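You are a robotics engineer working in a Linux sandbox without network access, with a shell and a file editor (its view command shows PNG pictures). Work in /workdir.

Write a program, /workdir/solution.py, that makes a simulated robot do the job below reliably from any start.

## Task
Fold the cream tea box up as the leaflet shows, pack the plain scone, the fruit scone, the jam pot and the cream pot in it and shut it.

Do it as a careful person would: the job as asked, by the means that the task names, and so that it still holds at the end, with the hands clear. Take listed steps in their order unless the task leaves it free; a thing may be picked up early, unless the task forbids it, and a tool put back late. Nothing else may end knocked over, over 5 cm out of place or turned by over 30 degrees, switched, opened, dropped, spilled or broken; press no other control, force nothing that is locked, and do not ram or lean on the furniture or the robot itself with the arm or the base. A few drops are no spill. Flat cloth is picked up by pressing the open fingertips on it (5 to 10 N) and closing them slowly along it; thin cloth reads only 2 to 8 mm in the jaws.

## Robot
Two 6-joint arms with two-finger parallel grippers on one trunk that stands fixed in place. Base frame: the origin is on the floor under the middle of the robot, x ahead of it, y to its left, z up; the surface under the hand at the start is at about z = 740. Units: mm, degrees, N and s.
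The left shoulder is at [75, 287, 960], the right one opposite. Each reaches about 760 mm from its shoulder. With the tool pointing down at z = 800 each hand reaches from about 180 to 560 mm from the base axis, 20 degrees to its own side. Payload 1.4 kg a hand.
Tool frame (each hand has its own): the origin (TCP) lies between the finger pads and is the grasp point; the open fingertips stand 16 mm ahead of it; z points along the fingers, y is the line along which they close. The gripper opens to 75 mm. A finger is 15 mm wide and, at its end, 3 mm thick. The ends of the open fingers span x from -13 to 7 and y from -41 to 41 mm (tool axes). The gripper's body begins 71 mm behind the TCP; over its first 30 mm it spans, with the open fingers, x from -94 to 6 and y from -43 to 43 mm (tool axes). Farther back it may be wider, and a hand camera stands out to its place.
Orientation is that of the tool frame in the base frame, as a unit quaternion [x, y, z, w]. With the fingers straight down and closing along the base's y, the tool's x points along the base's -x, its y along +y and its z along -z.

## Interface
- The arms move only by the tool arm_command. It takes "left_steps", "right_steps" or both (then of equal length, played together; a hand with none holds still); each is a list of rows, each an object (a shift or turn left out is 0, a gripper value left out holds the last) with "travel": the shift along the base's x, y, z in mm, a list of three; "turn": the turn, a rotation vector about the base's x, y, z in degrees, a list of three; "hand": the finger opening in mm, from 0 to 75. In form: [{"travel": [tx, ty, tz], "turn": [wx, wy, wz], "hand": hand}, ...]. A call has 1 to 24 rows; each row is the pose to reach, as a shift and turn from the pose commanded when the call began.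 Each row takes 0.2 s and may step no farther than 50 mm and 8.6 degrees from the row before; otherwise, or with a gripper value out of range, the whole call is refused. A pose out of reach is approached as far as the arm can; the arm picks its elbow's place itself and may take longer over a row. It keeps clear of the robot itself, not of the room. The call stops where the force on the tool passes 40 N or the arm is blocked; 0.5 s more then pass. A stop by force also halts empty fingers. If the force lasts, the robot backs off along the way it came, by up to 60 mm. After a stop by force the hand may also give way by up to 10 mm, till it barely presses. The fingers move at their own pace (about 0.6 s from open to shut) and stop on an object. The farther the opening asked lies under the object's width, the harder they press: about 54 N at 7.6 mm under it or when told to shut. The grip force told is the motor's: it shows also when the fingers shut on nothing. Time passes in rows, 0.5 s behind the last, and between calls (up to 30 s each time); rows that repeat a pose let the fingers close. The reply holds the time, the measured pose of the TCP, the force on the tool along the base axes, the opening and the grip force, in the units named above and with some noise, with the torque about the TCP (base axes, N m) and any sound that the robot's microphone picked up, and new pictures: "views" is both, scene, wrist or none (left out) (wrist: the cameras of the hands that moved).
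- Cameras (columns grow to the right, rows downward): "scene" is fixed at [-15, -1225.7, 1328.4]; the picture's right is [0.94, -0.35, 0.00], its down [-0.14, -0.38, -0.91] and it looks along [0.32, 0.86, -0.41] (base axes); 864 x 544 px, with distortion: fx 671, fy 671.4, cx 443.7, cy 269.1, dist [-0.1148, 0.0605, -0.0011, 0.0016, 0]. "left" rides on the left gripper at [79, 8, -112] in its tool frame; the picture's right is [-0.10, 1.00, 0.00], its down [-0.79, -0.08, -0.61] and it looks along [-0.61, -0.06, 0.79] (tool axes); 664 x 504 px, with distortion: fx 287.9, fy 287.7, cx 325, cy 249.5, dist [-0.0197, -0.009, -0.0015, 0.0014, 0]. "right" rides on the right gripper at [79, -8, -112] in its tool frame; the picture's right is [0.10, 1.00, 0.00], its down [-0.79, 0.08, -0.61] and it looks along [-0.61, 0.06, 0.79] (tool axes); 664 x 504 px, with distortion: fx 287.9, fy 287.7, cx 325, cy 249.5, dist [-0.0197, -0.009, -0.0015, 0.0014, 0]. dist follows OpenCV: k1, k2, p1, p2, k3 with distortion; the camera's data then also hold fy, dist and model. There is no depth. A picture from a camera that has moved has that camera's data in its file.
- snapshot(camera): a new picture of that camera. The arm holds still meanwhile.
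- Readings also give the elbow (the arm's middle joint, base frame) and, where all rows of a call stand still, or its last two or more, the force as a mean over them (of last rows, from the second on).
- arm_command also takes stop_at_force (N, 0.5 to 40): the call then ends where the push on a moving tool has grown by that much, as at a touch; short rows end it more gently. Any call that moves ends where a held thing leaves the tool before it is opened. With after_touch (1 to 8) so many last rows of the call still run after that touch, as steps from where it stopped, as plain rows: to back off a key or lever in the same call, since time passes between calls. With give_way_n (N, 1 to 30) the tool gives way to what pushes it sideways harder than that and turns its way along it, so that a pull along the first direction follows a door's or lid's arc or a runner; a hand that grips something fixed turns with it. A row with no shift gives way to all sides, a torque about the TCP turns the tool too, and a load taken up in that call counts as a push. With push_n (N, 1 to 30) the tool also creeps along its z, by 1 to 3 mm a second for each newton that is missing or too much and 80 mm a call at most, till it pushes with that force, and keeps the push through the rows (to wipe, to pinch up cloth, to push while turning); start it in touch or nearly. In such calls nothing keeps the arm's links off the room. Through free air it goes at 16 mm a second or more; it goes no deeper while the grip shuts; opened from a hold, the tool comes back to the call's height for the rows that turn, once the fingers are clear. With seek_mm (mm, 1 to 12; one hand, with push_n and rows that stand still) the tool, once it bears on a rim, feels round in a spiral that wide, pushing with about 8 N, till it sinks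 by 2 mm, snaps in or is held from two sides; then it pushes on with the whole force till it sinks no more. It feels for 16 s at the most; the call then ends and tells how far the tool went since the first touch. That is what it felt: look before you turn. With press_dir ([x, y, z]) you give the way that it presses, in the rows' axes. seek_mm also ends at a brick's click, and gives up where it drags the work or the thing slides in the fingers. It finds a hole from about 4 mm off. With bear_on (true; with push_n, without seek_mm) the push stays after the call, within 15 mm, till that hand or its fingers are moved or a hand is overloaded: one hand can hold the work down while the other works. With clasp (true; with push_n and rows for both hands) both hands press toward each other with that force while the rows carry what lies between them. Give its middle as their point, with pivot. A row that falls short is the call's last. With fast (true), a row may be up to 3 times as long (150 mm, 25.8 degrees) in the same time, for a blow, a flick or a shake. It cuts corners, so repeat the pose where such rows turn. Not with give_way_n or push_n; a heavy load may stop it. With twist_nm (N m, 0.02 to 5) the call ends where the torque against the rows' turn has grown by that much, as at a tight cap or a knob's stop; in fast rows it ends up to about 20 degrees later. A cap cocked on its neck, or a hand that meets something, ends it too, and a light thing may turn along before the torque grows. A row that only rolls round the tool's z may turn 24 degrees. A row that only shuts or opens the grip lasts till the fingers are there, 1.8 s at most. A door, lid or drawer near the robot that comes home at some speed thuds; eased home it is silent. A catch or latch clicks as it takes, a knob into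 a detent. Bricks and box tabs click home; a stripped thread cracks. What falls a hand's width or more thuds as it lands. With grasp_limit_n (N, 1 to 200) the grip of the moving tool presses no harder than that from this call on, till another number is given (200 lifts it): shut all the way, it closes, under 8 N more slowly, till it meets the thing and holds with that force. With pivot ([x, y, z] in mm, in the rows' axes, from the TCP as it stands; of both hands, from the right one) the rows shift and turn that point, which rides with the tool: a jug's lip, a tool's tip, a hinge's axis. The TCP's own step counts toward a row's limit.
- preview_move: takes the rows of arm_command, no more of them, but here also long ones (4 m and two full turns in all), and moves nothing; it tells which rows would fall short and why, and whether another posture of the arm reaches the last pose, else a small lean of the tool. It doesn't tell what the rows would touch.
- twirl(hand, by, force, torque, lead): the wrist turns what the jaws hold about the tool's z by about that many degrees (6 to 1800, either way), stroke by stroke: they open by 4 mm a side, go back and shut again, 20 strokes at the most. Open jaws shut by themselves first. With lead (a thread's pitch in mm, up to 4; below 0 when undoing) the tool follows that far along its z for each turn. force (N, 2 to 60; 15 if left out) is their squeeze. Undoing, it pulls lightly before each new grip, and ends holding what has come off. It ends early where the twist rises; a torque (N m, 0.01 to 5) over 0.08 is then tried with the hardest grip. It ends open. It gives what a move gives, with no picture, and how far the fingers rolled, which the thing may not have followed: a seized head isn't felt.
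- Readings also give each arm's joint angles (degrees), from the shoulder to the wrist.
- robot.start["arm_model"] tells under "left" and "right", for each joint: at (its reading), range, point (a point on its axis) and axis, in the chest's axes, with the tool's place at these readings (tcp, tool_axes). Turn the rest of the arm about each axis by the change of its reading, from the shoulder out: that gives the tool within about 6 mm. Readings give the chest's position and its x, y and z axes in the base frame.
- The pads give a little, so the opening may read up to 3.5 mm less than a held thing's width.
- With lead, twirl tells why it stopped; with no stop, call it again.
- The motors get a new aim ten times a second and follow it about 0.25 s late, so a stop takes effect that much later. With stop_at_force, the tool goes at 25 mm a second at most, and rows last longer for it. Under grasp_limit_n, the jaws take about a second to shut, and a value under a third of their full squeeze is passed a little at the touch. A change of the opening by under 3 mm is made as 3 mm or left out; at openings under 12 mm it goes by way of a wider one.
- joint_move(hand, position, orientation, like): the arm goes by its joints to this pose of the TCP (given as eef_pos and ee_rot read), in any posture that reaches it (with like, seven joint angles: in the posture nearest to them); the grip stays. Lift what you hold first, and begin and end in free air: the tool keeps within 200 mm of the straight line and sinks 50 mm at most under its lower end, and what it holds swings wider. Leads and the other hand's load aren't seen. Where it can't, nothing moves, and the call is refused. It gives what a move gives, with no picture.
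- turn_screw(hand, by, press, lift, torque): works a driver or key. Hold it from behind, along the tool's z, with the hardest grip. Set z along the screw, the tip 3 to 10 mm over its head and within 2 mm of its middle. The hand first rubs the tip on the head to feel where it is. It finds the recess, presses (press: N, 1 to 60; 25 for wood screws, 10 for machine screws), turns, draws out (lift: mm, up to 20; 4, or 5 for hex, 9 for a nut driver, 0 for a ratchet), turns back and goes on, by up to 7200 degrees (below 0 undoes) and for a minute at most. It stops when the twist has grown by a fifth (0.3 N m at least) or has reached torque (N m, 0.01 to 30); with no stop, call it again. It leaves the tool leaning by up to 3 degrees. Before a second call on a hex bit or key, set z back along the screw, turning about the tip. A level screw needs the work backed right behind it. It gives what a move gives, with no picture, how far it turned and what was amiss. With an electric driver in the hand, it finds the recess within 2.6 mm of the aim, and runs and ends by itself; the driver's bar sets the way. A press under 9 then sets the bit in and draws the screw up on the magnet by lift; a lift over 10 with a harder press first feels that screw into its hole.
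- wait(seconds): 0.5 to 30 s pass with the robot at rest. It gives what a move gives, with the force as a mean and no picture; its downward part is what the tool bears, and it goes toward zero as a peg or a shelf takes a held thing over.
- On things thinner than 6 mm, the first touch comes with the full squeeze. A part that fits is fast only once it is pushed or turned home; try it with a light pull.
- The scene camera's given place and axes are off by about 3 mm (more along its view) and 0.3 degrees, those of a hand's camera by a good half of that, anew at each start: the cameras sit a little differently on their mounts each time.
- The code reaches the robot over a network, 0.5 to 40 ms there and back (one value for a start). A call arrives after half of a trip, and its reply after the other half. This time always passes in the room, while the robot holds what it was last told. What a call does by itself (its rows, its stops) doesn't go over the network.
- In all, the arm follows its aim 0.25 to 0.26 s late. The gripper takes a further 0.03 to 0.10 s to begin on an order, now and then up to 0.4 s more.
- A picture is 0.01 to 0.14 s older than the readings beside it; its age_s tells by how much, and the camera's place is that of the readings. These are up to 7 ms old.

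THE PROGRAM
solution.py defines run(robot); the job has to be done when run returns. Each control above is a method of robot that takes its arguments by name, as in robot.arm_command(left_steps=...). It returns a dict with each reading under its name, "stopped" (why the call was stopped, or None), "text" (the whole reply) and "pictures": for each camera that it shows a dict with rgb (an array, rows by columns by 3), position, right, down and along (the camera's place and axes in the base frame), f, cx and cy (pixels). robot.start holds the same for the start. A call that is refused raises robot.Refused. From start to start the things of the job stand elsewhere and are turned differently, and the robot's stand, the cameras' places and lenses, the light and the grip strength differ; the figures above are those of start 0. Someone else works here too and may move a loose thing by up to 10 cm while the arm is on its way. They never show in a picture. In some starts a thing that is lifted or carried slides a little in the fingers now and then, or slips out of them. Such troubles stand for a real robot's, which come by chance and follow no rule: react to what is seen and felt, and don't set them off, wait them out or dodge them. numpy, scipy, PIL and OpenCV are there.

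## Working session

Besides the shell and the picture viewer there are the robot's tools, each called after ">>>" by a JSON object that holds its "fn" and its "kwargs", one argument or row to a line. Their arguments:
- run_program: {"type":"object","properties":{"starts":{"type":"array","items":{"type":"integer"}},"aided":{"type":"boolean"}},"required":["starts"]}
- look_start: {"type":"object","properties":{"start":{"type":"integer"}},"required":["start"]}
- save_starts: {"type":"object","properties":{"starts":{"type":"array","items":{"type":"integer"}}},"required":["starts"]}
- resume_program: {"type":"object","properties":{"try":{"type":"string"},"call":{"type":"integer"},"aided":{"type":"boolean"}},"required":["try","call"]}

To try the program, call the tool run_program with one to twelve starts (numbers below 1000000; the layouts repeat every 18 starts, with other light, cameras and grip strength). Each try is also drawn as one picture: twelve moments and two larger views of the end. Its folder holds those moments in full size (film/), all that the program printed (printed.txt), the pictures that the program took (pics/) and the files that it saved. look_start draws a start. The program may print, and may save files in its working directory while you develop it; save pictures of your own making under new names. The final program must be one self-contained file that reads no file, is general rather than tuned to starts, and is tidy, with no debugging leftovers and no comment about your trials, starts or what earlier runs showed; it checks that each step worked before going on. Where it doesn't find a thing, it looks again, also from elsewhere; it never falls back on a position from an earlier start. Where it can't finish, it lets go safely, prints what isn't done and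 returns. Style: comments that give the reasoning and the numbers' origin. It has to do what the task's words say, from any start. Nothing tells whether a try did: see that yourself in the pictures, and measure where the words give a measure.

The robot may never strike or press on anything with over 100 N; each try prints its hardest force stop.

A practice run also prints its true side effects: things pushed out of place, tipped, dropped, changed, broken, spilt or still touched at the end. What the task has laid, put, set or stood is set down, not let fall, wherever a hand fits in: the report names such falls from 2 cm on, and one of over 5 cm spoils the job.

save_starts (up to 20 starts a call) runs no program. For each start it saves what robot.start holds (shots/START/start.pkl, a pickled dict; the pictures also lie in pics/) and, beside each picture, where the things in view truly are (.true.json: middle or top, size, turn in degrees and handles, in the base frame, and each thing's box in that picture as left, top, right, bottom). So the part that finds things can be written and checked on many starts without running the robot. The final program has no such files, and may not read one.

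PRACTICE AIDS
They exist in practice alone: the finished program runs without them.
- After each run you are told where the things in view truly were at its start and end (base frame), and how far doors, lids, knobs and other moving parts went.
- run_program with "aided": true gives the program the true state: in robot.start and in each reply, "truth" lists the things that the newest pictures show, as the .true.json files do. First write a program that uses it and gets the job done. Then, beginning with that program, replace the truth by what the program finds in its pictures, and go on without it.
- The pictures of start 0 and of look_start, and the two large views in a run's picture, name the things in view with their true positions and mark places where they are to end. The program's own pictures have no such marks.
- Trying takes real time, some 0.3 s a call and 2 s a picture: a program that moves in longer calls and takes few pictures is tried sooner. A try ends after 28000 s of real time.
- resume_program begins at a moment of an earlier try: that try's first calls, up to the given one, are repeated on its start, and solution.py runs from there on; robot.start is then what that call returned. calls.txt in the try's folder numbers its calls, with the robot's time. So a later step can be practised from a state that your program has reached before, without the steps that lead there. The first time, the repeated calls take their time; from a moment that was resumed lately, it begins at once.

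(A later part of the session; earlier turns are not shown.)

```bash
cd /workdir && cat dv.py; cat lg.py st.py; ls runs/127_start257 | grep -v ck_; cat runs/127_start257/log.txt | cut -c1-200 | tail -90
```

```text
# development wrapper: logging, comparison with the truth, checkpoints for resume
import sys,pickle,glob,os,copy,time,traceback
for _f in sorted(glob.glob('/workdir/src/*.py')): exec(compile(open(_f).read().replace('\ndef run(','\ndef real_run('),_f,'exec'))
import builtins
if 'MOCK' not in globals():
    _log=open('log.txt','w',buffering=1)
    def print(*a,**k): builtins.print(*a,**dict(k,file=_log))
def main(robot,f,state=None):
    d=Dev(robot,state)
    try: f(d); builtins.print('done')
    except Exception as e: traceback.print_exc(file=_log); builtins.print('FAILED',repr(e))
np.set_printoptions(suppress=True,linewidth=200,precision=1)
SHORT={'right side':'RS','left side':'LS','right front ear':'RFE','left front ear':'LFE','right back ear':'RBE','left back ear':'LBE','front wall':'FW','wall top':'WT','inner wall':'IW','back wall':'BW','lid':'LID','lid flap':'FL','right lid wing':'RW','left lid wing':'LW'}
MINE={v:k.replace('right','near').replace('left','far').replace('lid ','') for k,v in SHORT.items()}
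class Spy:
    "wraps the robot, keeps the truth"
    def __init__(s,robot):
        s.r=robot; s.start=dict(robot.start); s.Refused=robot.Refused; s.T={}; s.n=0; s.fresh=set(); s.see(s.start); s.last=s.start
        if 'arm_model' not in s.start: s.start['arm_model']=pickle.load(open('/workdir/shots/0/start.pkl','rb'))['arm_model']
    def see(s,r):
        if r.get('truth') is not None and 'clock' in r:
            s.fresh={t['name'] for t in r['truth']}; s.T.update({t['name']:t for t in r['truth']}); s.derive()
        s.clock=r.get('clock',getattr(s,'clock',0))
    def derive(s):
        N='cream tea box '; s.extra=set()
        if N[:-1] not in s.fresh: return
        loc=lambda n,k:s.pose().local(s.T[N+n][k])[1:]-(0,1.3)
        put=lambda n,a:(s.T.setdefault(N+n,{'axis':[-1,0,0]}).update(now=a),s.extra.add(N+n))
        hinge=None
        if N+'lid' in s.fresh: hinge=loc('lid','pivot')
        elif N+'lid flap' in s.fresh:
            v=loc('lid flap','pivot')-(-89,0); L=np.linalg.norm(v)
            lid=np.degrees(np.arccos(np.clip((L*L-43.2**2-168**2)/2/43.2/168,-1,1)))
            if N+'back wall' not in s.fresh: put('back wall',np.degrees(np.arctan2(v[1],-v[0])-np.arcsin(168*np.sin(np.radians(lid))/L))%360)
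            put('lid',lid)
        if hinge is not None and N+'back wall' not in s.fresh: put('back wall',np.degrees(np.arctan2(hinge[1],-89-hinge[0])))
    extra=()
    def __getattr__(s,k):
        def f(**kw):
            r=getattr(s.r,k)(**kw); s.n+=1; s.see(r)
            if 'left_eef_pos' in r: s.last=r
            ex=[l for l in r['text'].split('\n') if l and not l.startswith(('left_','right_','chest','clock','every row','left joints','right joints','pic'))]
            if ex and k!='snapshot': print('   !',s.n,k,str(ex)[:200])
            return r
        return f
    def pose(s):
        b=s.T['cream tea box']; c=b['centre']; yaw=b['yaw']%360-180
        for n,sg in (('cream tea box back wall',-1),('cream tea box front wall',1)):
            if n in s.fresh:
                a=s.T[n]['axis']; yaw=np.clip(np.degrees(np.arctan2(sg*a[1],sg*a[0])),yaw-.5,yaw+.5)
        return Pose((c[0],c[1],740),turn(Z,yaw))
    def angles(s):
        out={}
        for k,v in SHORT.items():
            k='cream tea box '+k
            if k in s.T: out[v]=(s.T[k]['now'],'' if k in s.fresh else '~' if k in s.extra else '?')
        return out
class Dev(Job):
    SAVE=('sight','room','clicks','gauge','notes')
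    def __init__(s,robot,state=None):
        Job.__init__(s,Spy(robot)); s.spy=s.robot; s.mock=type(robot).__name__=='Mock'; s.gauge=None; s.shown={}; s.notes={}; s.log=[]; s.dir=os.getcwd()
        if s.mock:
            for a in s.arms.values(): a.fault[:]=0
        if state:
            d=[pickle.load(open(f,'rb')) for f in glob.glob(f'/workdir/runs/{state}/ck_*.pkl')]; d=min(d,key=lambda d:abs(d['clock']-s.spy.clock)); print('resumed',d['tag'],d['clock'],s.spy.clock)
            g=s.sight; g.faults[:]=d['faults']; g.doubt=d['doubt']; g.levers=d['levers']; g.locked=set(d.get('locked',g.locked)); g.box=g.kept=Pose(*d['box']); s.angles.update(d['angles'])
            s.room=Room.__new__(Room); s.room.__dict__.update(d['room']); s.clicks=d['clicks']; s.gauge=d['gauge'] and Pose(*d['gauge']); s.spy.T={**d['T'],**s.spy.T}; s.spy.n=d['n']; s.notes=d['notes']
            s.__dict__.update(d.get('more',{})); s.berth=Pose(*(d.get('berth') or d['box']))
            for h,a in s.arms.items():
                new=Arm(d['start'],h); a.__dict__.update({k:v for k,v in new.__dict__.items() if k in('home','range','points','axes','tool')}); a.command=Pose(*d['cmd'][h])
            s.spy.start.update(d['start'])
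    def state(s):
        g=s.sight; P=lambda p:p and (p.p,p.R)
        return dict(clock=s.spy.clock,n=s.spy.n,faults=g.faults.copy(),doubt=g.doubt.copy(),levers=g.levers,locked=set(g.locked),box=P(g.kept),angles=dict(s.angles),room=s.room and s.room.__dict__,clicks=s.clicks,gauge=P(s.gauge),T=copy.deepcopy(s.spy.T),notes=s.notes,
                    cmd={h:P(a.command) for h,a in s.arms.items()},start={k:v for k,v in s.spy.start.items() if k not in('pictures','truth')},more={k:getattr(s,k) for k in('packed','seen') if hasattr(s,k)},berth=P(s.berth))
    def checkpoint(s,tag):
        if not s.mock: pickle.dump(dict(s.state(),tag=tag),open(f'ck_{s.spy.n:04d}.pkl','wb'))
    def true_box(s):
        t=s.spy.pose(); return Pose(s.gauge.at(t.p),s.gauge.R@t.R)
    def report(s,full=False):
        out=f'box{s.box.p[:2]} {s.box.yaw:.1f}'; T=s.spy.angles()
        if 'cream tea box' in s.spy.T and not s.mock:
            if s.gauge is None: t=s.spy.pose(); R=s.box.R@t.R.T; s.gauge=Pose(s.box.p-R@t.p,R)
            t=s.true_box(); out+=f' err{t.local(s.box.p)[:2]} {s.box.yaw-t.yaw:.1f}'
        for k,n in MINE.items():
            a=s.angles[n]; t,q=T.get(k,(a,'?')); old=s.shown.get(k,(0,0))
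            if abs(a-old[0])>2.5 or abs(t-old[1])>2.5 or (abs(a-t)>4 and q!='?') or (full and abs(a)>2): out+=f' {k}={a:.0f}/{t:.0f}{q}'; s.shown[k]=(a,t)
        return out
    def say(s,tag,*hands,point=TIP):
        print(s.spy.n,f'{s.spy.clock:.0f}s',tag,*[f"{h[0].upper()}{s.box.local(s.arms[h].pose.at(point))} F{s.arms[h].force@s.box.R} w{s.arms[h].width}" for h in hands],
              ' '.join(f'{k}={t:.1f}{q}' for k,(t,q) in s.spy.angles().items() if k in s.watch),('tb'+str(s.box.local(s.true_box().p)[:2])) if s.gauge else '',s.tab() if 'IW' in s.watch else '')
    watch=()
    def shot(s,*cams):
        for c in cams: s.robot.snapshot(camera=c)
    def views(s,cameras=HANDS):
        pics={c:s.robot.snapshot(camera=c)['pictures'][c] for c in cameras}
        s.entry=dict(s.state(),room=None,pics={c:dict(p,rgb=cv2.imencode('.png',np.asarray(p['rgb']))[1]) for c,p in pics.items()},reply={k:v for k,v in s.spy.last.items() if k not in('pictures','truth')},truth=s.spy.angles(),creases=(),caller=sys._getframe(1).f_code.co_name)
        s.entry['n']=s.spy.n; pickle.dump(s.entry,open(f'look_{s.spy.n:04d}.pkl','wb'))
        return [s.sight.view(c,p) for c,p in pics.items()]
    def survey(s):
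        if s.mock:
            s.sight.release(s.spy.pose()); s.room=Room.__new__(Room); s.room.edge=0; s.room.free=np.full((10,10),99.); return
        if s.room: return
        Job.survey(s); print(s.spy.n,'survey',s.report(),'edge',s.room.edge,*[a.fault[16:19] for a in s.arms.values()]); s.checkpoint('survey')
    def look(s,views,creases=(),need=.35):
        if s.mock: return True
        t=time.time(); s.entry.update(need=need,creases=creases,caller=sys._getframe(1).f_code.co_name); pickle.dump(s.entry,open(f'look_{s.spy.n:04d}.pkl','wb'))
        ok=s.sight.update(views,creases,need); sh=copy.deepcopy(s.sight).fit(copy.deepcopy(views),(2,),learn=False)
        print(s.spy.n,f'{s.spy.clock:.0f}s','  ',s.entry['caller'],'' if ok else 'FAILED',np.round(np.array(sh)*100).astype(int),s.report())
        if s.trust:
            for k,(t,q) in s.spy.angles().items():
                if q!='?' and abs(s.angles[MINE[k]]-t)>s.trust: print('   OVERRIDE',k); s.angles[MINE[k]]=t
        return ok
    trust=0
    def inspect(s,*c): Job.inspect(s,*c); s.checkpoint('inspect')
    def touch(s,*a): z=Job.touch(s,*a); print('   floor',round(z,1)); return z
    def lay(s,*a,**k):
        if not s.mock: Job.lay(s,*a,**k)
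    def place(s,hand,spot,R,point=TIP,width=None,force=None):
        p=Job.place(s,hand,spot,R,point,width,force)
        if force is not None: p.nominal=(s.box.tool(spot,R,point,width),s.box.R@force)
        return p
    def move(s,goals,**kw):
        if s.mock:
            for h,g in goals.items():
                g=g[-1] if isinstance(g,list) else g; n=getattr(g,'nominal',None)
                s.spy.r.actual[h]=n and (s.arms[h].as_read(n[0]),-n[1]+3*Z)
        r=Job.move(s,goals,**kw)
        if s.trace: s.say('mv',*s.trace)
        return r
    trace=()
    def grip(s,hand,width,limit=200):
        r=Job.grip(s,hand,width,limit)
        if s.trace: s.say(f'grip {width}/{limit}',*s.trace)
        return r
    def tab(s):
        T=s.spy.angles(); a=np.cumsum([T[k][0] for k in('FW','WT','IW')]); v=lambda a:vec(*cos_sin(a))
        return 'tab'+str(vec(89,1.35)+43*v(a[0])+6.7*v(a[1])+44.2*v(a[2]))
    def wait(s,seconds):
        Job.wait(s,seconds)
        if seconds>=3 and not s.mock:
            T=s.spy.angles(); print('      held',*[f'{k}={t:.0f}{q}' for k,(t,q) in T.items() if abs(t-s.angles[MINE[k]])>6 and q!='?'],'F',*[a.force@s.box.R for a in s.arms.values()])
    def item(s,name):
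        t=s.spy.T.get(name)
        return None if t is None or s.gauge is None else s.gauge.at(t['centre'])
    def slid(s,name,view,width):
        r=Job.slid(s,name,view,width); a=s.arms[FOOD[name].hand]; t=s.spy.T.get(name); t=a.pose.p[2]-21-t['foot_top_z'][0] if t else 99
        if r>5 or abs(r-t)>4: print(s.spy.n,'   slid',round(r),'true',round(t),'w',a.width,width)
        return r
    def glimpse(s,name,hand):
        f,m=Job.glimpse(s,name,hand); t=s.item(name); T=s.spy.T.get(name,{})
        print(s.spy.n,f'{s.spy.clock:.0f}s  see',name[:5],f if f is None else np.round(f),f'{m:.2f}','' if t is None or f is None else f'err{(f-t)[:2]} z{T["foot_top_z"][0]:.0f}','' if name in s.spy.fresh else 'stale',f'TILT{T["tilt"]}' if T.get('tilt',0)>5 else '')
        return f,m
    def bear(s,name,poses,**k):
        try: Job.bear(s,name,poses,**k)
        finally:
            a=s.arms[FOOD[name].hand]; t=s.item(name)
            if t is None or np.linalg.norm(t-a.pose.p+(0,0,6))>7 or not s.holds(name): print(s.spy.n,'   bear z',round(a.pose.p[2]-740),'w',a.width,None if t is None else np.round(t-a.pose.p),'tilt',s.spy.T.get(name,{}).get('tilt'),'' if name in s.spy.fresh else 'stale')
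def _logged(name):
    f=getattr(Job,name)
    def g(s,*a,**k):
        print(s.spy.n,f'{s.spy.clock:.0f}s',name.upper(),*[np.round(x.p[:2]) if isinstance(x,Pose) else round(x) if isinstance(x,float) else x for x in a if not isinstance(x,(tuple,np.ndarray))])
        r=f(s,*a,**k)
        if name=='roll' and s.mock: s.clicks=2
        return r
    setattr(Dev,name,g)
for _n in ('slide','haul','peel','sweep','tip','ears','nudge','roll','seat','bend','raise_wall','shut_lid','carry'):
    if hasattr(Job,_n): _logged(_n)

STEPS=('survey','fold_sides','fold_front','fold_back_ears','fold_back','fold_wings','fold_flap','pack','shut')
def whole(d,first='survey',last='shut'):
    if (first,last)==('survey','shut'): d.perform()
    else:
        for n in STEPS[STEPS.index(first):STEPS.index(last)+1]: getattr(d,n)()
    d.shot('scene'); print('END',d.report(True))
# compact view of a run's log: python3 lg.py 074_start2 [from [to]]
import sys,re,os
lo=int(sys.argv[2]) if len(sys.argv)>2 else 0; hi=int(sys.argv[3]) if len(sys.argv)>3 else 1e9; n=0; out=[]
for l in open(f'/workdir/runs/{sys.argv[1]}/log.txt' if os.path.exists(f'/workdir/runs/{sys.argv[1]}/log.txt') else f'/workdir/runs/{sys.argv[1]}/printed.txt'):
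    l=l.strip(); m=re.match(r'!? ?(\d+) ',l)
    if m: n=int(m.group(1))
    if not l or l.startswith(('....','File','~~','^^')) or not lo<=n<=hi or re.search(r"\['stops so far[^']*'\]",l): continue
    if ' approach ' in l and 'FAILED' not in l and not re.search(r'=',l): continue
    l=re.sub(r'^(\d+) \d+s +',r'\1 ',l); l=re.sub(r'\s+',' ',l).replace('[ ','[').replace('inspect','i').replace('approach','a').replace('. ',' ').replace('.]',']')
    l=re.sub(r'box\[(\d+)\.?\d? (-?\d+)\.?\d?\]',r'(\1,\2)',l); l=re.sub(r' err\[.*?\] \S+','',l); l=l.replace('hand out of reach, aed as far as the arm can','OOR').replace(' (1 is at the shoulder)','').replace('arm_command ','')
    l=re.sub(r"'stops so far[^']*', ",'',l); l=re.sub(r' \(the readings are.*| ?; the commanded pose.*|; another posture.*','',l); l=l.replace('the force on the tool passed its limit at','FORCE').replace('preview_move','pv').replace(' hand would fall short','').replace('the arm would meet the other arm','OTHER').replace("the arm can't take that pose from this posture",'POSTURE'); l=re.sub(r'\(row \d+: ','(',l); l=l.replace('short by ','')
    if out and l.startswith('!') and re.sub(r'^! \d+','',l)==re.sub(r'^! \d+','',out[-1]): continue
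    if l.startswith(('Traceback','self.','raise ','d.')): continue
    if l.startswith('held'): l=re.sub(r' F \[.*','',l)
    out.append(l[:190])
print(' | '.join(out))
# summary of a batch: python3 st.py 094
import sys,glob,re
for f in sorted(glob.glob(f'/workdir/runs/{sys.argv[1]}_start*/log.txt')):
    L=[l.strip() for l in open(f)]; ops=[m[1].lower() for l in L for m in [re.match(r'\d+ \d+s ([A-Z_]+)\b',l)] if m]
    cnt={o:ops.count(o) for o in dict.fromkeys(ops)}; usual=dict(peel=1,sweep=2,tip=3,ears=2,roll=1,seat=1,bend=3,raise_wall=1,carry=4,shut_lid=1)
    odd=[l[:90] for l in L if re.match(r"[a-zN][a-z ]+: ",l) or ' FAILED' in l and 'inspect' not in l]
    n=f.split('start')[1].split('/')[0]
    print(n,f'L{int(n)%18}',' '.join(f'{o}{c}' for o,c in cnt.items() if usual.get(o)!=c),*odd,sep=' | ')
calls.txt
film
film.png
log.txt
look_0004.pkl
look_0008.pkl
look_0012.pkl
look_0016.pkl
look_0024.pkl
look_0028.pkl
look_0050.pkl
look_0054.pkl
look_0066.pkl
look_0070.pkl
look_0086.pkl
look_0090.pkl
look_0102.pkl
look_0106.pkl
look_0122.pkl
look_0126.pkl
look_0142.pkl
look_0146.pkl
look_0156.pkl
look_0160.pkl
look_0185.pkl
look_0189.pkl
look_0197.pkl
look_0201.pkl
look_0217.pkl
look_0221.pkl
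look_0231.pkl
look_0235.pkl
look_0251.pkl
look_0255.pkl
look_0267.pkl
look_0271.pkl
look_0281.pkl
look_0285.pkl
look_0301.pkl
look_0305.pkl
look_0321.pkl
look_0325.pkl
look_0341.pkl
look_0346.pkl
look_0350.pkl
look_0352.pkl
look_0358.pkl
look_0362.pkl
look_0365.pkl
look_0370.pkl
look_0373.pkl
look_0377.pkl
look_0379.pkl
look_0385.pkl
look_0389.pkl
look_0392.pkl
look_0397.pkl
look_0402.pkl
look_0406.pkl
look_0408.pkl
look_0413.pkl
look_0420.pkl
look_0423.pkl
look_0428.pkl
look_0431.pkl
look_0434.pkl
look_0437.pkl
look_0440.pkl
look_0443.pkl
look_0446.pkl
look_0452.pkl
look_0453.pkl
look_0456.pkl
look_0459.pkl
look_0462.pkl
look_0465.pkl
look_0468.pkl
look_0471.pkl
look_0480.pkl
look_0481.pkl
look_0488.pkl
look_0492.pkl
look_0496.pkl
look_0500.pkl
look_0504.pkl
look_0505.pkl
look_0510.pkl
look_0514.pkl
look_0516.pkl
look_0521.pkl
look_0528.pkl
look_0531.pkl
look_0536.pkl
look_0540.pkl
look_0541.pkl
look_0545.pkl
look_0561.pkl
pics
printed.txt
solution.py
      held LID=13 LW=152 F [-0.1  1.2 25.2] [-0.1 -1.9  3.2]
321 602s    inspect  [91 88] box[381.2  49.7] -5.4 err[ 3.5 -2.2] -0.5 BW=45/43~ LID=-1/1 LW=92/91
321 602s BEND flap 1 98
325 610s    approach  [82 46] box[381.3  50.4] -5.4 err[ 3.6 -1.4] -0.6 BW=44/37~ LID=-1/8~ RW=85/90?
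      held LID=5 FL=96 F [-0.5  0.6 22.5] [-0.5 -1.6  2. ]
341 649s    inspect  [92 91] box[381.7  48.7] -5.4 err[ 4.  -3.1] -1.1 BW=42/41~ LID=2/3 FL=56/56 RW=91/90
346 658s  see plain [459. 269. 745.] 0.95 err[-2.  -0.8] z745  
346 658s CARRY plain scone 0
350 661s  see plain [465. 268. 745.] 0.96 err[ 3.1 -1.2] z745  
352 663s  see plain [464. 267. 745.] 0.98 err[ 3.1 -2.2] z745  
362 675s    glance  [67 88] box[381.4  49.6] -5.3 err[ 3.7 -2.3] -1.0 LID=2/0~
370 684s    glance  [78 86] box[381.3  49.8] -5.3 err[ 3.6 -2.1] -1.0
370 684s  see plain [418.  81. 743.] 0.89 err[ 2.7 -1.1] z743  
373 687s  see fruit [534. 222. 745.] 0.93 err[-4.6 -0.4] z745  
373 687s CARRY fruit scone 0
377 690s  see fruit [540. 220. 745.] 0.91 err[ 1.1 -2. ] z745  
379 692s  see fruit [540. 219. 745.] 0.92 err[ 1.4 -2.8] z745  
389 704s    glance  [77 85] box[381.1  49.7] -5.3 err[ 3.4 -2.3] -0.9
397 713s    glance  [82 83] box[381.   49.6] -5.2 err[ 3.3 -2.3] -0.9
397 713s  see fruit [353.  85. 743.] 0.94 err[ 2.7 -1.1] z743  
402 718s  see jam p [ 332. -475.  745.] 0.87 err[-3.9 -2.2] z745  
402 718s CARRY jam pot 0
406 720s  see jam p [ 333. -475.  745.] 0.79 err[-3.2 -2. ] z745  
408 722s  see jam p [ 333. -475.  745.] 0.78 err[-3.1 -1.7] z745  
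420 740s    glance  [77 82] box[381.3  49.9] -5.2 err[ 3.5 -2. ] -0.9 LID=2/3? LW=87/91
428 749s    glance  [82 90] box[381.7  50.1] -5.3 err[ 4.  -1.7] -1.0 LW=85/91
428 749s  see jam p [410.  11. 743.] 0.84 err[ 2.3 -2.8] z743  
pack the cream pot: no way for the arms
431 749s    inspect  [84 88 77] box[384.1  52.1] -5.6 err[6.2 0.4] -1.3 LBE=91/94 BW=39/41 LID=6/3? FL=53/56? LW=88/91
pack the cream pot: no way for the arms
434 749s    inspect  [84 89 76] box[384.5  51.7] -5.7 err[6.6 0.1] -1.4
pack the cream pot: no way for the arms
437 749s    inspect  [83 90 77] box[384.6  51.7] -5.7 err[6.8 0. ] -1.4 FL=50/56?
pack the cream pot: no way for the arms
440 749s    inspect  [83 88 76] box[384.6  51.1] -5.7 err[ 6.8 -0.5] -1.4
pack the cream pot: no way for the arms
443 749s    inspect  [85 87 77] box[384.8  51.1] -5.7 err[ 7.  -0.6] -1.4
pack the cream pot: no way for the arms
446 749s    inspect  [84 89 77] box[384.8  51.1] -5.8 err[ 7.  -0.5] -1.4
pack the food: could not pack the cream pot
452 784s    inspect  [82 90 80] box[383.6  51. ] -5.7 err[ 5.8 -0.7] -1.4
453 784s  see plain [418.  85. 743.] 0.96 err[3.2 2.9] z743  
453 784s  see fruit [354.  91. 743.] 0.96 err[3.7 4.2] z743  
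453 784s  see jam p [411.  15. 743.] 0.74 err[3.3 1.5] z743  
pack the cream pot: no way for the arms
456 784s    inspect  [81 89 80] box[383.5  50.7] -5.8 err[ 5.8 -1. ] -1.5
pack the cream pot: no way for the arms
459 784s    inspect  [84 90 80] box[383.5  50.4] -5.8 err[ 5.7 -1.4] -1.5 LID=3/3
pack the cream pot: no way for the arms
462 784s    inspect  [84 88 78] box[383.5  50.1] -5.8 err[ 5.8 -1.6] -1.5
pack the cream pot: no way for the arms
465 784s    inspect  [84 89 79] box[383.5  50. ] -5.8 err[ 5.8 -1.7] -1.5
pack the cream pot: no way for the arms
468 784s    inspect  [85 89 79] box[383.5  50. ] -5.8 err[ 5.7 -1.8] -1.5
pack the cream pot: no way for the arms
471 784s    inspect  [84 86 79] box[383.4  49.8] -5.8 err[ 5.7 -2. ] -1.5
pack the food: could not pack the cream pot
   ! 474 arm_command ['left hand out of reach, approached as far as the arm can: row 3 (row 3: joint 4 at its end (1 is at the shoulder); short by 10.0 mm and 0.0 degrees)']
480 831s    inspect  [92 92] box[384.2  47.6] -5.8 err[ 6.7 -4.1] -1.5 LBE=94/94? BW=42/41~ FL=55/56 LW=92/91
481 831s  see plain [421.  78. 743.] 0.97 err[ 5.4 -4.4] z743  
481 831s  see fruit [355.  83. 743.] 0.97 err[ 5.2 -3.5] z743  
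481 831s  see jam p [413.   9. 743.] 0.90 err[ 5.3 -5.3] z743  
pack the food: could not pack the food
488 842s    inspect  [92 93] box[385.   48.2] -5.7 err[ 7.4 -3.4] -1.4
492 844s    inspect  [91 91] box[384.2  47.9] -5.7 err[ 6.6 -3.8] -1.4
496 846s    inspect  [91 91] box[383.7  46.9] -5.8 err[ 6.2 -4.8] -1.5
500 852s    inspect  [92 90] box[383.4  47.7] -5.8 err[ 5.8 -4. ] -1.5
504 858s    inspect  [92 91] box[383.7  47.8] -5.8 err[ 6.1 -4. ] -1.5
505 858s  see plain [420.  77. 743.] 0.97 err[ 5.2 -4.7] z743  
505 858s  see fruit [355.  83. 743.] 0.97 err[ 5.1 -3.6] z743  
505 858s  see jam p [413.   8. 743.] 0.88 err[ 5.3 -5.4] z743  
510 867s  see cream [ 413. -511.  745.] 0.96 err[-6.8 -5. ] z745  
510 867s CARRY cream pot 0
514 870s  see cream [ 412. -513.  745.] 0.97 err[-7.6 -6.8] z745  
516 872s  see cream [ 412. -512.  745.] 0.97 err[-7.6 -6.4] z745  
520    bear z 82 w 46.8 [ 7.  5. -8.] tilt 0 
528 889s    glance  [80 78] box[383.9  48.3] -5.8 err[ 6.3 -3.4] -1.4
536 898s    glance  [81 81] box[383.9  48.5] -5.8 err[ 6.3 -3.2] -1.4
536 898s  see cream [346.  16. 743.] 0.98 err[ 4.8 -2.3] z743  
540 902s    inspect  [92 91] box[383.9  47.9] -5.8 err[ 6.3 -3.8] -1.5
541 902s  see plain [420.  78. 743.] 0.98 err[ 5.1 -4.1] z743  
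541 902s  see fruit [355.  83. 743.] 0.96 err[ 5.2 -3.1] z743  
541 902s  see jam p [413.   9. 743.] 0.91 err[ 5.3 -4.9] z743  
541 902s  see cream [346.  16. 743.] 0.99 err[ 5.1 -2.6] z743  
541 902s SHUT_LID
545 910s    approach  [82 92] box[384.1  48.4] -5.8 err[ 6.5 -3.3] -1.5
      held BW=88 LID=95 FL=85 F [-0.3 -0.3  0.1] [ 0.8 -0.5 18.7]
561 955s    inspect  [78 72] box[384.5  48.4] -5.8 err[ 6.9 -3.2] -0.9 BW=87/88 LID=93/95 FL=85/85
The box is folded, packed and shut.
END box[384.5  48.4] -5.8 err[ 6.9 -3.2] -0.9 RS=90/90 LS=90/89? RFE=90/90 LFE=90/90? RBE=87/89 LBE=95/92? FW=89/89 WT=88/89 IW=91/90 BW=87/88 LID=93/95 FL=85/85 RW=91/90 LW=92/91?
```

```bash
cd /workdir && cat src/c_fold.py
```

```text
# ---------------------------------------------------------------- folding

MOMENT = 195    # N mm at which a long crease yields; let go, it springs back to 0.6 of its widest angle
SET = 10        # s for which a crease has to be held to keep that much


def stance(hand, across, tilt=0, lean=0, toe=0):
    """Tool axes in the box frame. The jaws close along `across`. The tool's top goes `lean` degrees toward its
    camera, which sits on the hand's own side or toward the robot, and `tilt` degrees the way of `across`;
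    `toe` turns the camera's side away from it."""
    R = DOWN if abs(across[1]) > 0.5 else turn(Z, -90 * SIGN[hand]) @ DOWN
    return (turn(np.cross(Z, across), tilt) @ turn(np.cross(across, R[:, 0]), toe)
            @ turn(np.cross(Z, R[:, 0]), lean) @ R)


def corner(R, side=None, width=0):
    """The lowest point of the pad on that side, in the tool frame; the tip is 13 mm wide."""
    return vec(np.clip(40 * -R[2, 0], -6, 7), 0 if side is None else np.sign(R[:, 1] @ side) * width / 2, TIP[2])


class Worker(Body):
    """Looks at the box and brings the hands to it. Places, axes and forces are given in the frame of the box."""

    def __init__(self, robot):
        super().__init__(robot)
        self.sight = Sight(self.arms)
        self.angles = self.sight.angles
        self.room = self.lift_off = self.berth = None
        self.unsure = self.troubled = False

    @property
    def box(self):
        return self.sight.box

    def outline(self):
        return self.sight.card.points(self.sight.card.frames(Pose(np.zeros(3), np.eye(3)), self.angles))

    def facing(self, hand, place, lean, swing=0):
        """Tool axes for reaching straight out from the shoulder to a place, then swung about the vertical."""
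        x, y, _ = place - self.arms[hand].points[0]
        return turn(Z, math.degrees(math.atan2(y, x)) + swing) @ stance(hand, Y, 0, lean)

    def span(self, hand, place):
        """How far out from the arm's upright first axis a place lies."""
        return np.linalg.norm((place - self.arms[hand].points[0])[:2])

    def views(self, cameras=HANDS):
        return [self.sight.view(c, self.robot.snapshot(camera=c)['pictures'][c]) for c in cameras]

    def view(self, hand):
        return self.views([hand])[0]

    def survey(self):
        """Find the blank, learn the arms' faults from how it looks in three unlike postures, and map the table."""
        sight, views = self.sight, []
        postures = [lambda h: Pose((300, 150 * SIGN[h], TABLE + 245), DOWN, 75),
                    lambda h: Pose((370, 310 * SIGN[h], TABLE + 210), turn(Z, 35 * SIGN[h]) @ DOWN, 75),
                    lambda h: Pose((380, 170 * SIGN[h] - 20, TABLE + 160), stance(h, X, 0, 10), 75)]
        for posture in postures + postures:
            self.travel({h: posture(h) for h in HANDS}, left=TABLE + 170, right=TABLE + 170)
            pair = self.views()
            for hand, view in zip(HANDS, pair):
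                sight.mount(hand, view)
            if not views:
                anywhere = [sight.search([view], Pose((430, 0, TABLE), np.eye(3)), 220, 60) for view in pair]
                sight.release(max(anywhere, key=lambda found: found[1])[0])
            for view in pair:
                sight.align(view, 40, 6)
            if min(sight.fit(pair, (14, 10, 6, 4, 2), learn=False)) > 0.5:
                sight.fit(pair, (2, 2))
                views += pair
            elif views:
                sight.release(sight.search(pair, sight.kept, 120, 21)[0])
            if len(views) == 6:
                break
        if len(views) < 4:
            raise Trouble('the blank is not to be seen')
        # The faults are better known now than when the first of these pictures were taken.
        for view in views:
            view.own[:] = 0
            view.aim(sight.faults)
        sight.fit(views, (6, 4, 2), learn=False)
        self.room = Room(sight, views)

    def look(self, views, creases=(), need=0.35):
        return self.sight.update(views, creases, need)

    def glance(self):
        """See from where the hands are that the box is still there; gives each hand's view."""
        views = self.views()
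        if not self.look(views):
            raise Trouble('the box is not where it was')
        return dict(zip(HANDS, views))

    def inspect(self, *creases):
        """After work on the box: look down on it with both hands to see where it lies and how these creases stand."""
        card = self.sight.card
        x, y, _ = np.mean([card.hinges[card.names.index(name)] for name in creases] or [-50 * Y], 0)
        highest = TABLE + self.outline()[:, 2].max()
        top = max(TABLE + 138, highest + 50)
        # From one side a panel's edge looks the same at two angles, so the right hand stands farther the crease's way.
        stagger = {'left': 0, 'right': np.clip(x, -70, 70)}
        views = []
        self.sight.release(self.box)
        # A true fit meets 0.8 or more of the edges; of a shut box, whose white faces are hidden, about 0.55.
        for y, z, lean, need in ((np.clip(y, -100, 10), top, (top - TABLE - 138) / 10, 0.65),
                                 (-60, max(top, TABLE + 240), 8, 0.45)):
            goals = {}
            for h in HANDS:
                # For each degree that it leans, a hand stands 7 mm farther back to see the same.
                spot = self.box.at((-38, y, 0)) + (stagger[h], 120 * SIGN[h], z - TABLE)
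                back = max(7 * lean, self.span(h, spot) - 420)
                goals[h] = Pose((max(spot[0] - back, 290), *spot[1:]), stance(h, Y, 0, back / 7), 75)
            with contextlib.suppress(Trouble):
                self.travel(goals, **dict.fromkeys(HANDS, max(TABLE + 83, highest + 15)))
                views += self.views()
                if self.look(views, creases, need):
                    return
        if not self.look(self.views(HANDS + ('scene',)), creases, 0.4):
            raise Trouble('the box is not to be seen')

    def approach(self, goals, **heights):
        """Travel to poses just over the box and look again, for it may have been moved meanwhile."""
        before = self.box
        self.travel(goals, **heights)
        # Should the box not show from here even after a look from above, the fault lies with the viewpoint.
        self.unsure = not self.look(self.views()) and not self.unsure
        if self.unsure or np.linalg.norm(self.box.p - before.p) > 12 or abs(self.box.yaw - before.yaw) > 4:
            raise Trouble('the box is not where it was')

    def place(self, hand, spot, R, point=TIP, width=None, force=None):
        """The command that puts a point of the tool on a spot, where it pushes with a force."""
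        pose = self.box.tool(spot, R, point, width)
        return pose if force is None else self.arms[hand].pushing(pose, self.box.R @ force, point)

    def rise(self, *hands, height=Body.SAFE):
        now = {h: self.arms[h].pose for h in hands}
        self.move({h: p.shifted(Z * max(5, height - p.at(TIP)[2])) for h, p in now.items()}, step=20)

    def retreat(self):
        """After trouble: take the force off, let go of the card and draw both hands straight back."""
        for back, wider in ((0, 0), (4, 14), (45, 0)):
            goals = {}
            for h, arm in self.arms.items():
                width = min(75, arm.width + wider) if wider else None
                goals[h] = arm.pose.shifted(-back * arm.pose.R[:, 2]).opened(width)
            with contextlib.suppress(Trouble, self.robot.Refused):
                self.move(goals, rest=2, grasp_limit_n=200)

    def lay(self, held, *fingers, reach=(), scraping=False, yaw=0):
        """Slide the box, if need be, to where a step has room that presses on the spot `held` and works at `fingers`.
        `reach` lists hands with poses that move along with the box and must come within reach; `scraping` says
        that the first finger slides on the table, and `yaw` is the turn of the box that suits the step best."""
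        outline, edge, middle = self.outline()[::4], self.room.edge, Pose((390, 40, TABLE + 25), DOWN)
        # Reach goes by the readings, which may lie a centimetre or so from where the pictures put the hands.
        bias = np.mean([arm.as_read(middle).p for arm in self.arms.values()], 0) - middle.p
        reach = [(self.arms[h], self.arms[h].as_read(self.raised(pose)).seen_from(self.box)) for h, pose in reach]

        def strain(box, slack):
            """By about how many mm this pose of the box is amiss. With slack, one that will just do counts as good."""
            spots = box.at([(*spot, 0) for spot in (held, *fingers)])
            (x, y, _), xs = box.p + bias, spots[:, 0] + bias[0]
            gap = self.room.clearance(box.at(outline))
            lacks = [(2, 15 - gap), (20, -gap), (1, 20 - self.room.clearance(spots)),
                     # The holding finger needs 20 mm of table beyond it for a lever.
                     (1, edge + 23 - spots[0, 0]),
                     # A finger that comes down just off the table's edge would catch on that instead of the card.
                     (1, 16 - abs(spots[1, 0] + 2 - edge) if scraping else 0),
                     # With its tips nearer than 247 a hand meets the trunk, and beyond 530 the arm is at full stretch.
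                     (2, 254 - xs.min()), (2, xs.max() - 523),
                     (2, max((arm.stretch(pose.placed_in(box)) for arm, pose in reach), default=0) - 495)]
            # The arms have most freedom with the box 386 ahead and 42 to the left.
            wishes = [(1, box.yaw - yaw, 0.3 if yaw else 0.7), (0.3, x - 386, 4), (0.3, y - 42, 5)]
            return (sum(weight * max(0, lack - slack) for weight, lack in lacks) +
                    sum(weight * max(0, abs(off) - leeway * slack) for weight, off, leeway in wishes))

        goal = min((Pose((x, y, TABLE), turn(Z, yaw + more))
                    for x in range(344, 446, 3) for y in range(-70, 130, 6) for more in (0, -4)),
                   key=lambda box: strain(box, 0))
        # After trouble, a pose that should just do is no longer good enough.
        slack = 2 if self.troubled else 7
        for _ in range(5):
            if strain(self.box, slack) < strain(goal, slack) + 3:
                break
            if self.angles['far side'] > 70:
                self.haul(goal, 44)
            else:
                self.slide(goal)
            self.sight.release(goal)
            self.inspect()
        self.berth = self.box

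    def lid_is_open(self):
        return self.angles['back wall'] + self.angles['lid'] < 75

    def moor(self):
        """Haul the open box back to where it last had room, if it has been moved since."""
        strayed = np.linalg.norm(self.box.p - self.berth.p) > 25 or abs(self.box.yaw - self.berth.yaw) > 8
        if strayed and self.lid_is_open():
            self.haul(self.berth, 30)       # jaws any wider would meet the food
            self.sight.release(self.berth)
            self.inspect()

    def slide(self, goal):
        """Draw the flat blank toward a pose with the shut fingers of both hands pressed on it."""
        # The table rubs all over a pressed panel, so the blank turns best when held by the small panels at its ends.
        flap = self.box.at((0, -308, 0))[0] > max(self.room.edge + 30, 265)
        spots = {'left': vec(0, 133, CARD), 'right': vec(0, -308 if flap else -110, CARD)}
        paths = {}
        for h, arm in self.arms.items():
            start = self.box.at(spots[h])
            way = goal.at(spots[h]) - start
            # At a lean of 10 the tips stand right under the wrist's axis, and neither dig in nor lift when dragged.
            R = self.facing(h, start + way / 2, np.interp(self.span(h, start), (450, 560), (10, 24)))
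            on = Pose(start - R @ corner(R), R, 0)
            # The card slides under half the pressing force, and the fingers creep on it by a quarter of their way.
            drag = 3.5 * way / max(6, np.linalg.norm(way))
            paths[h] = [on, arm.pushing(on, -7 * Z, corner(R)),
                        arm.pushing(on.shifted(1.25 * way), drag - 7 * Z, corner(R))]
        self.approach({h: path[0].shifted(25 * Z) for h, path in paths.items()})
        self.move(paths, step=9, rest=2)
        self.move({h: arm.pose for h, arm in self.arms.items()})
        self.rise(*HANDS)

    def haul(self, goal, width):
        """Take the box to a pose by a side wall, which the left jaws straddle at that width."""
        R, side = stance('left', X, 0, 30), -1 if self.angles['near side'] > 70 else 1

        def at(box, off=0):
            return box.tool(vec(side * 85.5, 40, 17) - off * R[:, 2], R, corner(R))

        self.approach({'left': at(self.box, 45).opened(width)})
        self.move({'left': at(self.box)}, rest=1)
        self.grip('left', 0, 30)
        self.move({'left': at(goal).shifted(Z)}, rest=2)
        self.grip('left', width)
        self.move({'left': at(goal, 40)}, step=20)
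        self.rise('left')


class Folder(Worker):
    """The moves that fold the card. In most of them one hand holds the box down while the other works."""

    def over(self, hand, spot, lean=31):
        """The pose from which the shut fingers come down to hold a spot of flat card."""
        R = stance(hand, X, 0, lean)
        return self.place(hand, vec(*spot, CARD)[:3] + 27 * Z, R, corner(R), 0)

    def hold(self, hand, spot, lean=31, force=28):
        """Press the card down, with the force set by the reading, well short of the arm's stop at 40 N."""
        R = stance(hand, X, 0, lean)
        spot, point, asked = vec(*spot, CARD)[:3], corner(R), force - 12
        on = self.place(hand, spot, R, point)
        self.move({hand: [on, self.place(hand, spot, R, point, force=-asked * Z)]}, rest=1)
        asked += force - self.arms[hand].force[2]
        self.move({hand: self.place(hand, spot, R, point, force=-asked * Z)})
        self.lift_off = {hand: [on, on.shifted(12 * Z)]}

    def let_go(self, **options):
        self.move(self.lift_off, **options)
        self.rise(*HANDS)

    def touch(self, hand, pose, force=7):
        """Lower a hand to a pose on the table; gives the height to add for that force. Past the table's edge: -5."""
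        arm = self.arms[hand]
        self.move({hand: pose.shifted(9 * Z)}, rest=2)
        free = arm.force[2]
        for z in np.arange(0, -9, -2.5):
            self.move({hand: pose.shifted(z * Z)}, step=5, rest=2)
            if arm.force[2] - free > 4:
                return z + (arm.force[2] - free - force) / 1.6
        return -5

    def peel(self):
        """Start the far side's crease. Nothing can get under flat card, and a pad that bears on an edge lifts only
        2 or 3 N before it slips. So the far side is held down and the near edge lifted: a lever of 211 mm."""
        self.lay((96, 40), (-132, -35), scraping=True)
        # The arms keep clear of each other while the two spots lie about the robot's middle.
< truncated lines 281-352 >
...d keeps the panel flat while this one takes a side wall and tips the box up."""
        other, R, hinge = OTHER[hand], stance(hand, X, 0, lean), vec(*hinge, CARD / 2)

        def at(angle, off=0):
            tipped = turn(np.cross(Z, out), angle)
            spot = hinge + tipped @ (vec(side * 85.5, y, 17) - hinge)
            return self.place(hand, spot - off * R[:, 2], tipped @ R, corner(R))

        self.lay(held, reach=[(hand, at(end)), (other, self.over(other, held))])
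        self.approach({other: self.over(other, held), hand: at(0, 45).opened(44)})
        self.move({hand: at(0)}, rest=1)
        self.grip(hand, 0, 30)
        self.hold(other, held, force=24)
        # However far the arm gets, a box that is still in the jaws has to be set down again.
        with contextlib.suppress(Trouble):
            self.lead(hand, {hand: [at(a) for a in np.linspace(0, end, 7)[1:]]}, step=10)
        self.wait(6)
        self.lead(hand, {hand: [at(0.75 * end), at(0.45 * end)]})
        # Should the wall have slid down in the jaws, it lands early; a light grip lets it slide back unharmed.
        self.grip(hand, 0, 6)
        # The holding finger rises with the panel as that springs up, or it would flatten the crease again.
        on, rise = self.lift_off[other][0], max(27, (vec(*held, 0) - hinge) @ out)
        self.lead(hand, {hand: [at(0.35 * end), at(0.2 * end), at(0)],
                         other: [on.shifted(share * rise * Z) for share in (0, 0.45, 1)]})
        self.grip(hand, 44)
        self.move({hand: at(0, 40)}, step=20)
        self.rise(*HANDS)

    def ears(self, hand, sides, end):
        """Turn the ears at this hand's end of the box in, with the shut fingers for a peg."""
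        other, way = OTHER[hand], SIGN[hand]

        def at(side, angle, share=1.0, off=0):
            c, s = cos_sin(angle)
            along, normal = way * Y * c - side * X * s, -way * Y * s - side * X * c
            # Pushed high up, the side wall would lean in and jam the ear on the card under it: the tip leads, low down.
            R = stance(hand, X * side, np.interp(angle, (-45, 0, 35, 80, 130), (5, 17, 17, 0, -10)), 31)
            # Where the ear passes over a slot, the peg rubs up and toward the crease, lest the ear's corner drop in.
            radius, z = np.interp(angle, (55, 110), (41, 36)), np.interp(angle, (55, 110), (8, 18))
            # The fingers' slanting edge meets the ear's top 14 mm ahead of their lowest corner.
            crease = vec(side * 85.5, way * (90.6 + min(8 * s, 25 * s)), z)
            spot = crease + radius * along - (CARD / 2 + 5 + off) * normal
            # An ear's short crease yields at 70 N mm.
            force = normal * np.interp(angle, (-30, 10), (0, 70 / radius))
            return self.place(hand, spot, R, corner(R), 0, share * force)

        held = (0, -50 * way)
        self.lay(held, *[(6 + 126 * side, 110 * way) for side in sides],
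                 reach=[(hand, at(side, angle)) for side in sides for angle in (-45, -10)])
        self.approach({other: self.over(other, held), hand: at(sides[0], -45, 0, 9).shifted(50 * Z)})
        self.hold(other, held, force=24)
        for side in sides:
            beside, back = at(side, -45, 0, 9), at(side, 80, 0, 5)
            self.move({hand: [beside.shifted(43 * Z), beside]}, step=25)
            self.move({hand: [at(side, a) for a in (*range(-30, 131, 20), end)]}, step=9)
            self.wait(8)
            self.move({hand: [at(side, 130, 0.6), at(side, 100, 0.2), back, back.shifted(40 * Z)]})
        self.let_go()

    def nudge(self, side, inward):
        """Push a side wall upright. Its crease holds it anywhere within 5 degrees of where it would spring to."""
        R = stance('left', X, 0, 31)

        def path(*spots):
            return [self.place('left', vec(side * x, 65, z), R, corner(R), 0) for x, z in spots]

        self.approach({'right': self.over('right', (0, -50)), 'left': path((116, 60))})
        self.hold('right', (0, -50), force=24)
        self.move({'left': path((116, 22), (84 - inward, 22))}, step=14, rest=1)
        self.move({'left': path((110, 22), (110, 60))}, step=14)
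        self.let_go()

    def roll(self, start, rolled):
        """Raise the front wall and roll the inner wall over and down: the inner finger leads the inner wall round,
        while the outer one comes to stand behind the front wall, so that shutting the jaws drives the tabs home."""
        hand, held, reach = 'left', (0, -55), 27

        def ray(angle):
            return vec(0, *cos_sin(angle))

        def pose(spot, tilt, width, force):
            return self.place(hand, spot, stance(hand, Y, tilt), vec(0, -width / 2 - 1.5, TIP[2]), width, force)

        def raising(angle, share=1.0, off=0):
            tilt = np.interp(angle, (30, 90), (35, 25))
            edge = vec(0, 89 + off, CARD / 2) + 89.4 * ray(angle)
            # The finger's back, which tapers by 10 degrees, bears on the edge 12 mm above the tip.
            return pose(edge - 12 * ray(100 - tilt) + 2.8 * ray(10 - tilt), tilt, np.interp(angle, (50, 90), (0, 50)),
                        ray(190 - tilt) * np.interp(angle, (20, 60), (5, 3)) * share)

        def catching(y, z, force=0):
            # The jaws are wide open and well tilted, so that the inner wall rises between them.
            return pose(vec(0, y, z) + 76.5 * ray(135), 45, 75, -force * Y)

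        def rolling(angle):
            tilt = np.interp(angle, (60, 90, 135), (25, 20, 8))
            crease = vec(0, 89, 44.3) + 6.7 * ray(90 + min(90, 0.8 * angle))
            spot = crease + reach * ray(90 + angle) + 2.8 * ray(angle)
            # The outer finger passes the top of the front wall 10 mm off, then closes in on it.
            behind = np.interp(angle, (90, 118), (101, 92))
            width = min(50, (behind - spot[1]) / cos_sin(tilt)[0] - 1.5) if angle > 60 else 50
            return pose(spot, tilt, width, -ray(angle) * MOMENT / reach * (1, angle < 90, 1))

        self.lay(held, (0, 188))
        if rolled < 55:
            self.approach({'right': self.over('right', held), hand: raising(start, 0, 14).shifted(35 * Z)})
            self.hold('right', held)
            self.move({hand: [raising(start, 0, 14), raising(start, 0)]}, step=8)
            self.move({hand: [raising(a) for a in np.linspace(start, max(start, 50), 4)]}, step=8)
            self.move({hand: [raising(a) for a in np.linspace(62, 90, 6)]}, step=8)
            self.move({hand: [rolling(a) for a in range(0, 91, 15)]}, step=5)
        else:
            # The wall has been rolled before and has sprung back: the outer finger raises it again.
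            self.approach({'right': self.over('right', held), hand: catching(132, 55)})
            self.hold('right', held)
            self.move({hand: [catching(132, 26), catching(91, 29, 3)]}, step=8)
        # The jaws answer sooner than the arm, so each opening is given one row late.
        self.move({hand: [rolling(min(a, 135)).opened(rolling(a - 7.5).w)
                          for a in np.arange(97.5 if rolled < 55 else 120, 143, 7.5)]})
        self.clinch()

    def clinch(self):
        """With the left jaws astride the rolled wall, pinch its foot so that the tabs scrape along to their slots."""
        def astride(y, z, width=None):
            return self.place('left', vec(0, y, z), DOWN, width=width)

        # The tabs are longer than the wall is high: the inner wall swings in a little raised, then is drawn down.
        self.move({'left': [astride(79, 18, 29), astride(79, 9, 29)]}, step=4, rest=1)
        for light in (15, 19, 23):
            self.move({'left': astride(82, 9, 22)})
            self.grip('left', 0, 30)
            self.grip('left', 0)
            self.move({'left': astride(85.6, 9)})
            # Under a light grip the pads slide down the wall, at 1.1 times that force, and draw the tabs in.
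            self.grip('left', 0, light)
            self.move({'left': astride(85.6, 3 - 1.1 * light / 1.6)}, step=3, rest=2)
            self.move({'left': astride(85.6, 5)})
            self.grip('left', 16)
            if self.clicks >= 2:
                break
        self.grip('left', 50)
        self.let_go()

    def seat(self):
        """Press the top of the rolled wall down, so that the tabs go in all the way."""
        spot = (0, 84.5, 45.7)
        self.approach({'left': self.over('left', spot, 0), 'right': self.over('right', (0, -80)).shifted(40 * Z)})
        self.hold('left', spot, 0, 24)
        self.let_go()

    def behind_lid(self, wall, lid, width=0, r=148, off=0, force=None):
        """With the back wall and the lid at these angles: the right hand with its front finger on the lid's outer
        face, r from its crease and `off` away from it, or under its edge while the lid lies low."""
        tilt = np.interp(wall + lid, (35, 75), (55, 30))
        off += 20 * cos_sin(max(0, 100 - tilt - wall - lid))[1]
        crease = vec(0, -89, CARD / 2) + turn(-X, wall) @ (-43.2 * Y)
        spot = crease + turn(-X, wall + lid) @ vec(0, -r, -CARD / 2 - off)
        return self.place('right', spot, stance('right', -Y, tilt), vec(0, width / 2 + 3, TIP[2]), width, force)

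    def raise_wall(self):
        """Push the lid up from behind until the back wall stands against the sides."""
        self.moor()
        held, low = (0, 20), max(13, self.angles['back wall'] + self.angles['lid'] - 6)
        edge = 202 if self.angles['flap'] < 30 else 168     # a flap that is still flat lengthens the lid

        def at(wall, lid, off=0):
            return self.behind_lid(wall, lid, r=edge - 20, off=off)

        # The hand is tilted far over: were it any lower, its body would sweep the pots along.
        self.approach({'left': self.over('left', held), 'right': self.behind_lid(low, 0, r=edge + 32)},
                      right=TABLE + 130)
        self.hold('left', held, force=20)
        self.move({'right': [at(a, a / 7) for a in np.linspace(low, 90, 7)] + [at(90, 20)]}, step=16)
        self.wait(SET)
        self.move({'right': [at(80, 10), at(60, 5), at(45, 0, 20)]}, step=22)
        self.move(self.lift_off, step=8)
        # The hand stands under the lid's edge, and must leave backward before it can rise.
        self.move({'right': Pose(self.box.at((0, -310, 235)), self.box.R @ stance('right', -Y, 15))}, step=30, twist=8)

    def bend(self, crease, spot, side, slants, end, least=0):
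        """Fold a panel of the raised lid: the right jaws pinch a spot of it and turn it about its crease.
        The fingers point down the lid with their broad side toward `side`, and slant that way by `slants` at
        the start, the middle and the end; the card turns in the jaws as on a pin. Below the angle `least`
        the wrist cannot follow, so the jaws close askew and turn the panel that far by themselves."""
        hand, held, start = 'right', (0, 45), self.angles[crease]

        def panel(angle):
            # The wrist has more roll left if the lid is borne up a little toward the end.
            wall = self.angles['back wall'] + np.interp(angle, (95, 155), (0, 12))
            R, t = self.sight.card.frames(self.box, {**self.angles, 'back wall': wall, crease: angle})
            i = self.sight.card.names.index(crease)
            return Pose(t[i], R[i])

        def at(angle, off=0):
            c, s = cos_sin(np.interp(angle, (0, 80, 155), slants))
            x, z = -side * X * c - Y * s, Y * c - side * X * s
            R = panel(max(angle, least)).R @ np.c_[x, np.cross(z, x), z]
            return Pose(panel(angle).at((*spot, CARD / 2)) - R @ (-2, 0, 10 + off), R)

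        def stroke():
            return [at(a) for a in np.linspace(max(start, least), end, 9)]

        self.lay(held, reach=[(hand, at(start))], yaw=-6)
        self.approach({'left': self.over('left', held), hand: [at(start, 45).opened(55), at(start), *stroke()[::2]]},
                      right=TABLE + 215)
        start = self.angles[crease]     # now seen from close by
        self.hold('left', held, force=24)
        self.move({hand: [at(start, 45), at(start)]}, rest=1)
        self.grip(hand, 0, 25)
        self.lead(hand, {hand: stroke()}, step=8)
        self.wait(SET)
        self.lead(hand, {hand: [at(a) for a in np.linspace(end, 0.6 * end, 4)]}, step=8)
        self.grip(hand, 30)
        self.move({hand: at(0.6 * end, 60)}, step=15)
        self.let_go()

    def shut_lid(self):
        """Shut the lid. Only the flap's friction keeps it down, so the flap has to be sprung in past the front wall."""
        self.moor()
        wall, lid = self.angles['back wall'], self.angles['lid']

        def guide(y, z, force=0):
            # At this lean the slanting side of the shut fingers stands upright; the spot is its lower end.
            return self.place('left', vec(0, y, z), stance('left', X, 0, 48), vec(-6, 0, TIP[2]), 0, -force * Y)

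        def astride(lid, forward=0, down=0):
            # The front finger bears on the lid, and the rear one stands behind the back wall.
            return self.behind_lid(88, lid, 75, 66, force=forward * Y - down * Z)

        def pushed(wall, least, *more):
            return self.behind_lid(wall, max(lid, least), *more)

        beside = self.behind_lid(wall - 12, lid, r=200 if self.lid_is_open() else 148)
        above = vec(0, self.box.local(beside.at(TIP))[1] - 15, 215)
        self.approach({'right': self.place('right', above, stance('right', -Y, 10), width=0), 'left': guide(112, 75)},
                      right=TABLE + 215)
        self.move({'right': beside}, step=40, twist=8)
        # The left hand keeps the box from sliding while the right one pushes the lid over.
        self.move({'right': self.behind_lid(wall - 12, lid), 'left': [guide(104, 34), guide(91, 34)]})
        self.move({'right': [pushed(a, a / 7) for a in np.linspace(wall, max(wall, 70), 4)] +
                   [pushed(80, 11, 40), pushed(90, 12, 75), pushed(90, 30, 75)]}, step=16)
        self.move({'right': [pushed(90, 45, 75, 115), self.behind_lid(90, 58, 75, 66, force=-2 * Z)]})
        # The wings are now inside the back ears, and hold the wall up.
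        self.move({'left': guide(106, 60)})
        # At 73 degrees the flap's edge hangs just over the front wall. The left hand bends it in past the wall's
        # inner face at 80, against the right one's rear finger, and holds it so until the lid is nearly down.
        self.move({'right': astride(73, 1, 2.5)}, step=5, rest=1)
        self.move({'right': astride(73, 7, 3), 'left': guide(72, 60, 8)}, step=6, rest=2)
        self.move({'right': astride(88, 7, 8), 'left': guide(78, 58, 8)}, step=3, rest=2)
        self.move({'right': astride(88, 0, 8), 'left': guide(105, 64)}, rest=1)
        self.move({'right': astride(92, 0, 16)}, step=4, rest=1)
        self.wait(SET + 4)
        self.move({'right': [self.behind_lid(90, 90, 75, 64), self.behind_lid(90, 90, 75, 58, 50)]}, step=8)
```

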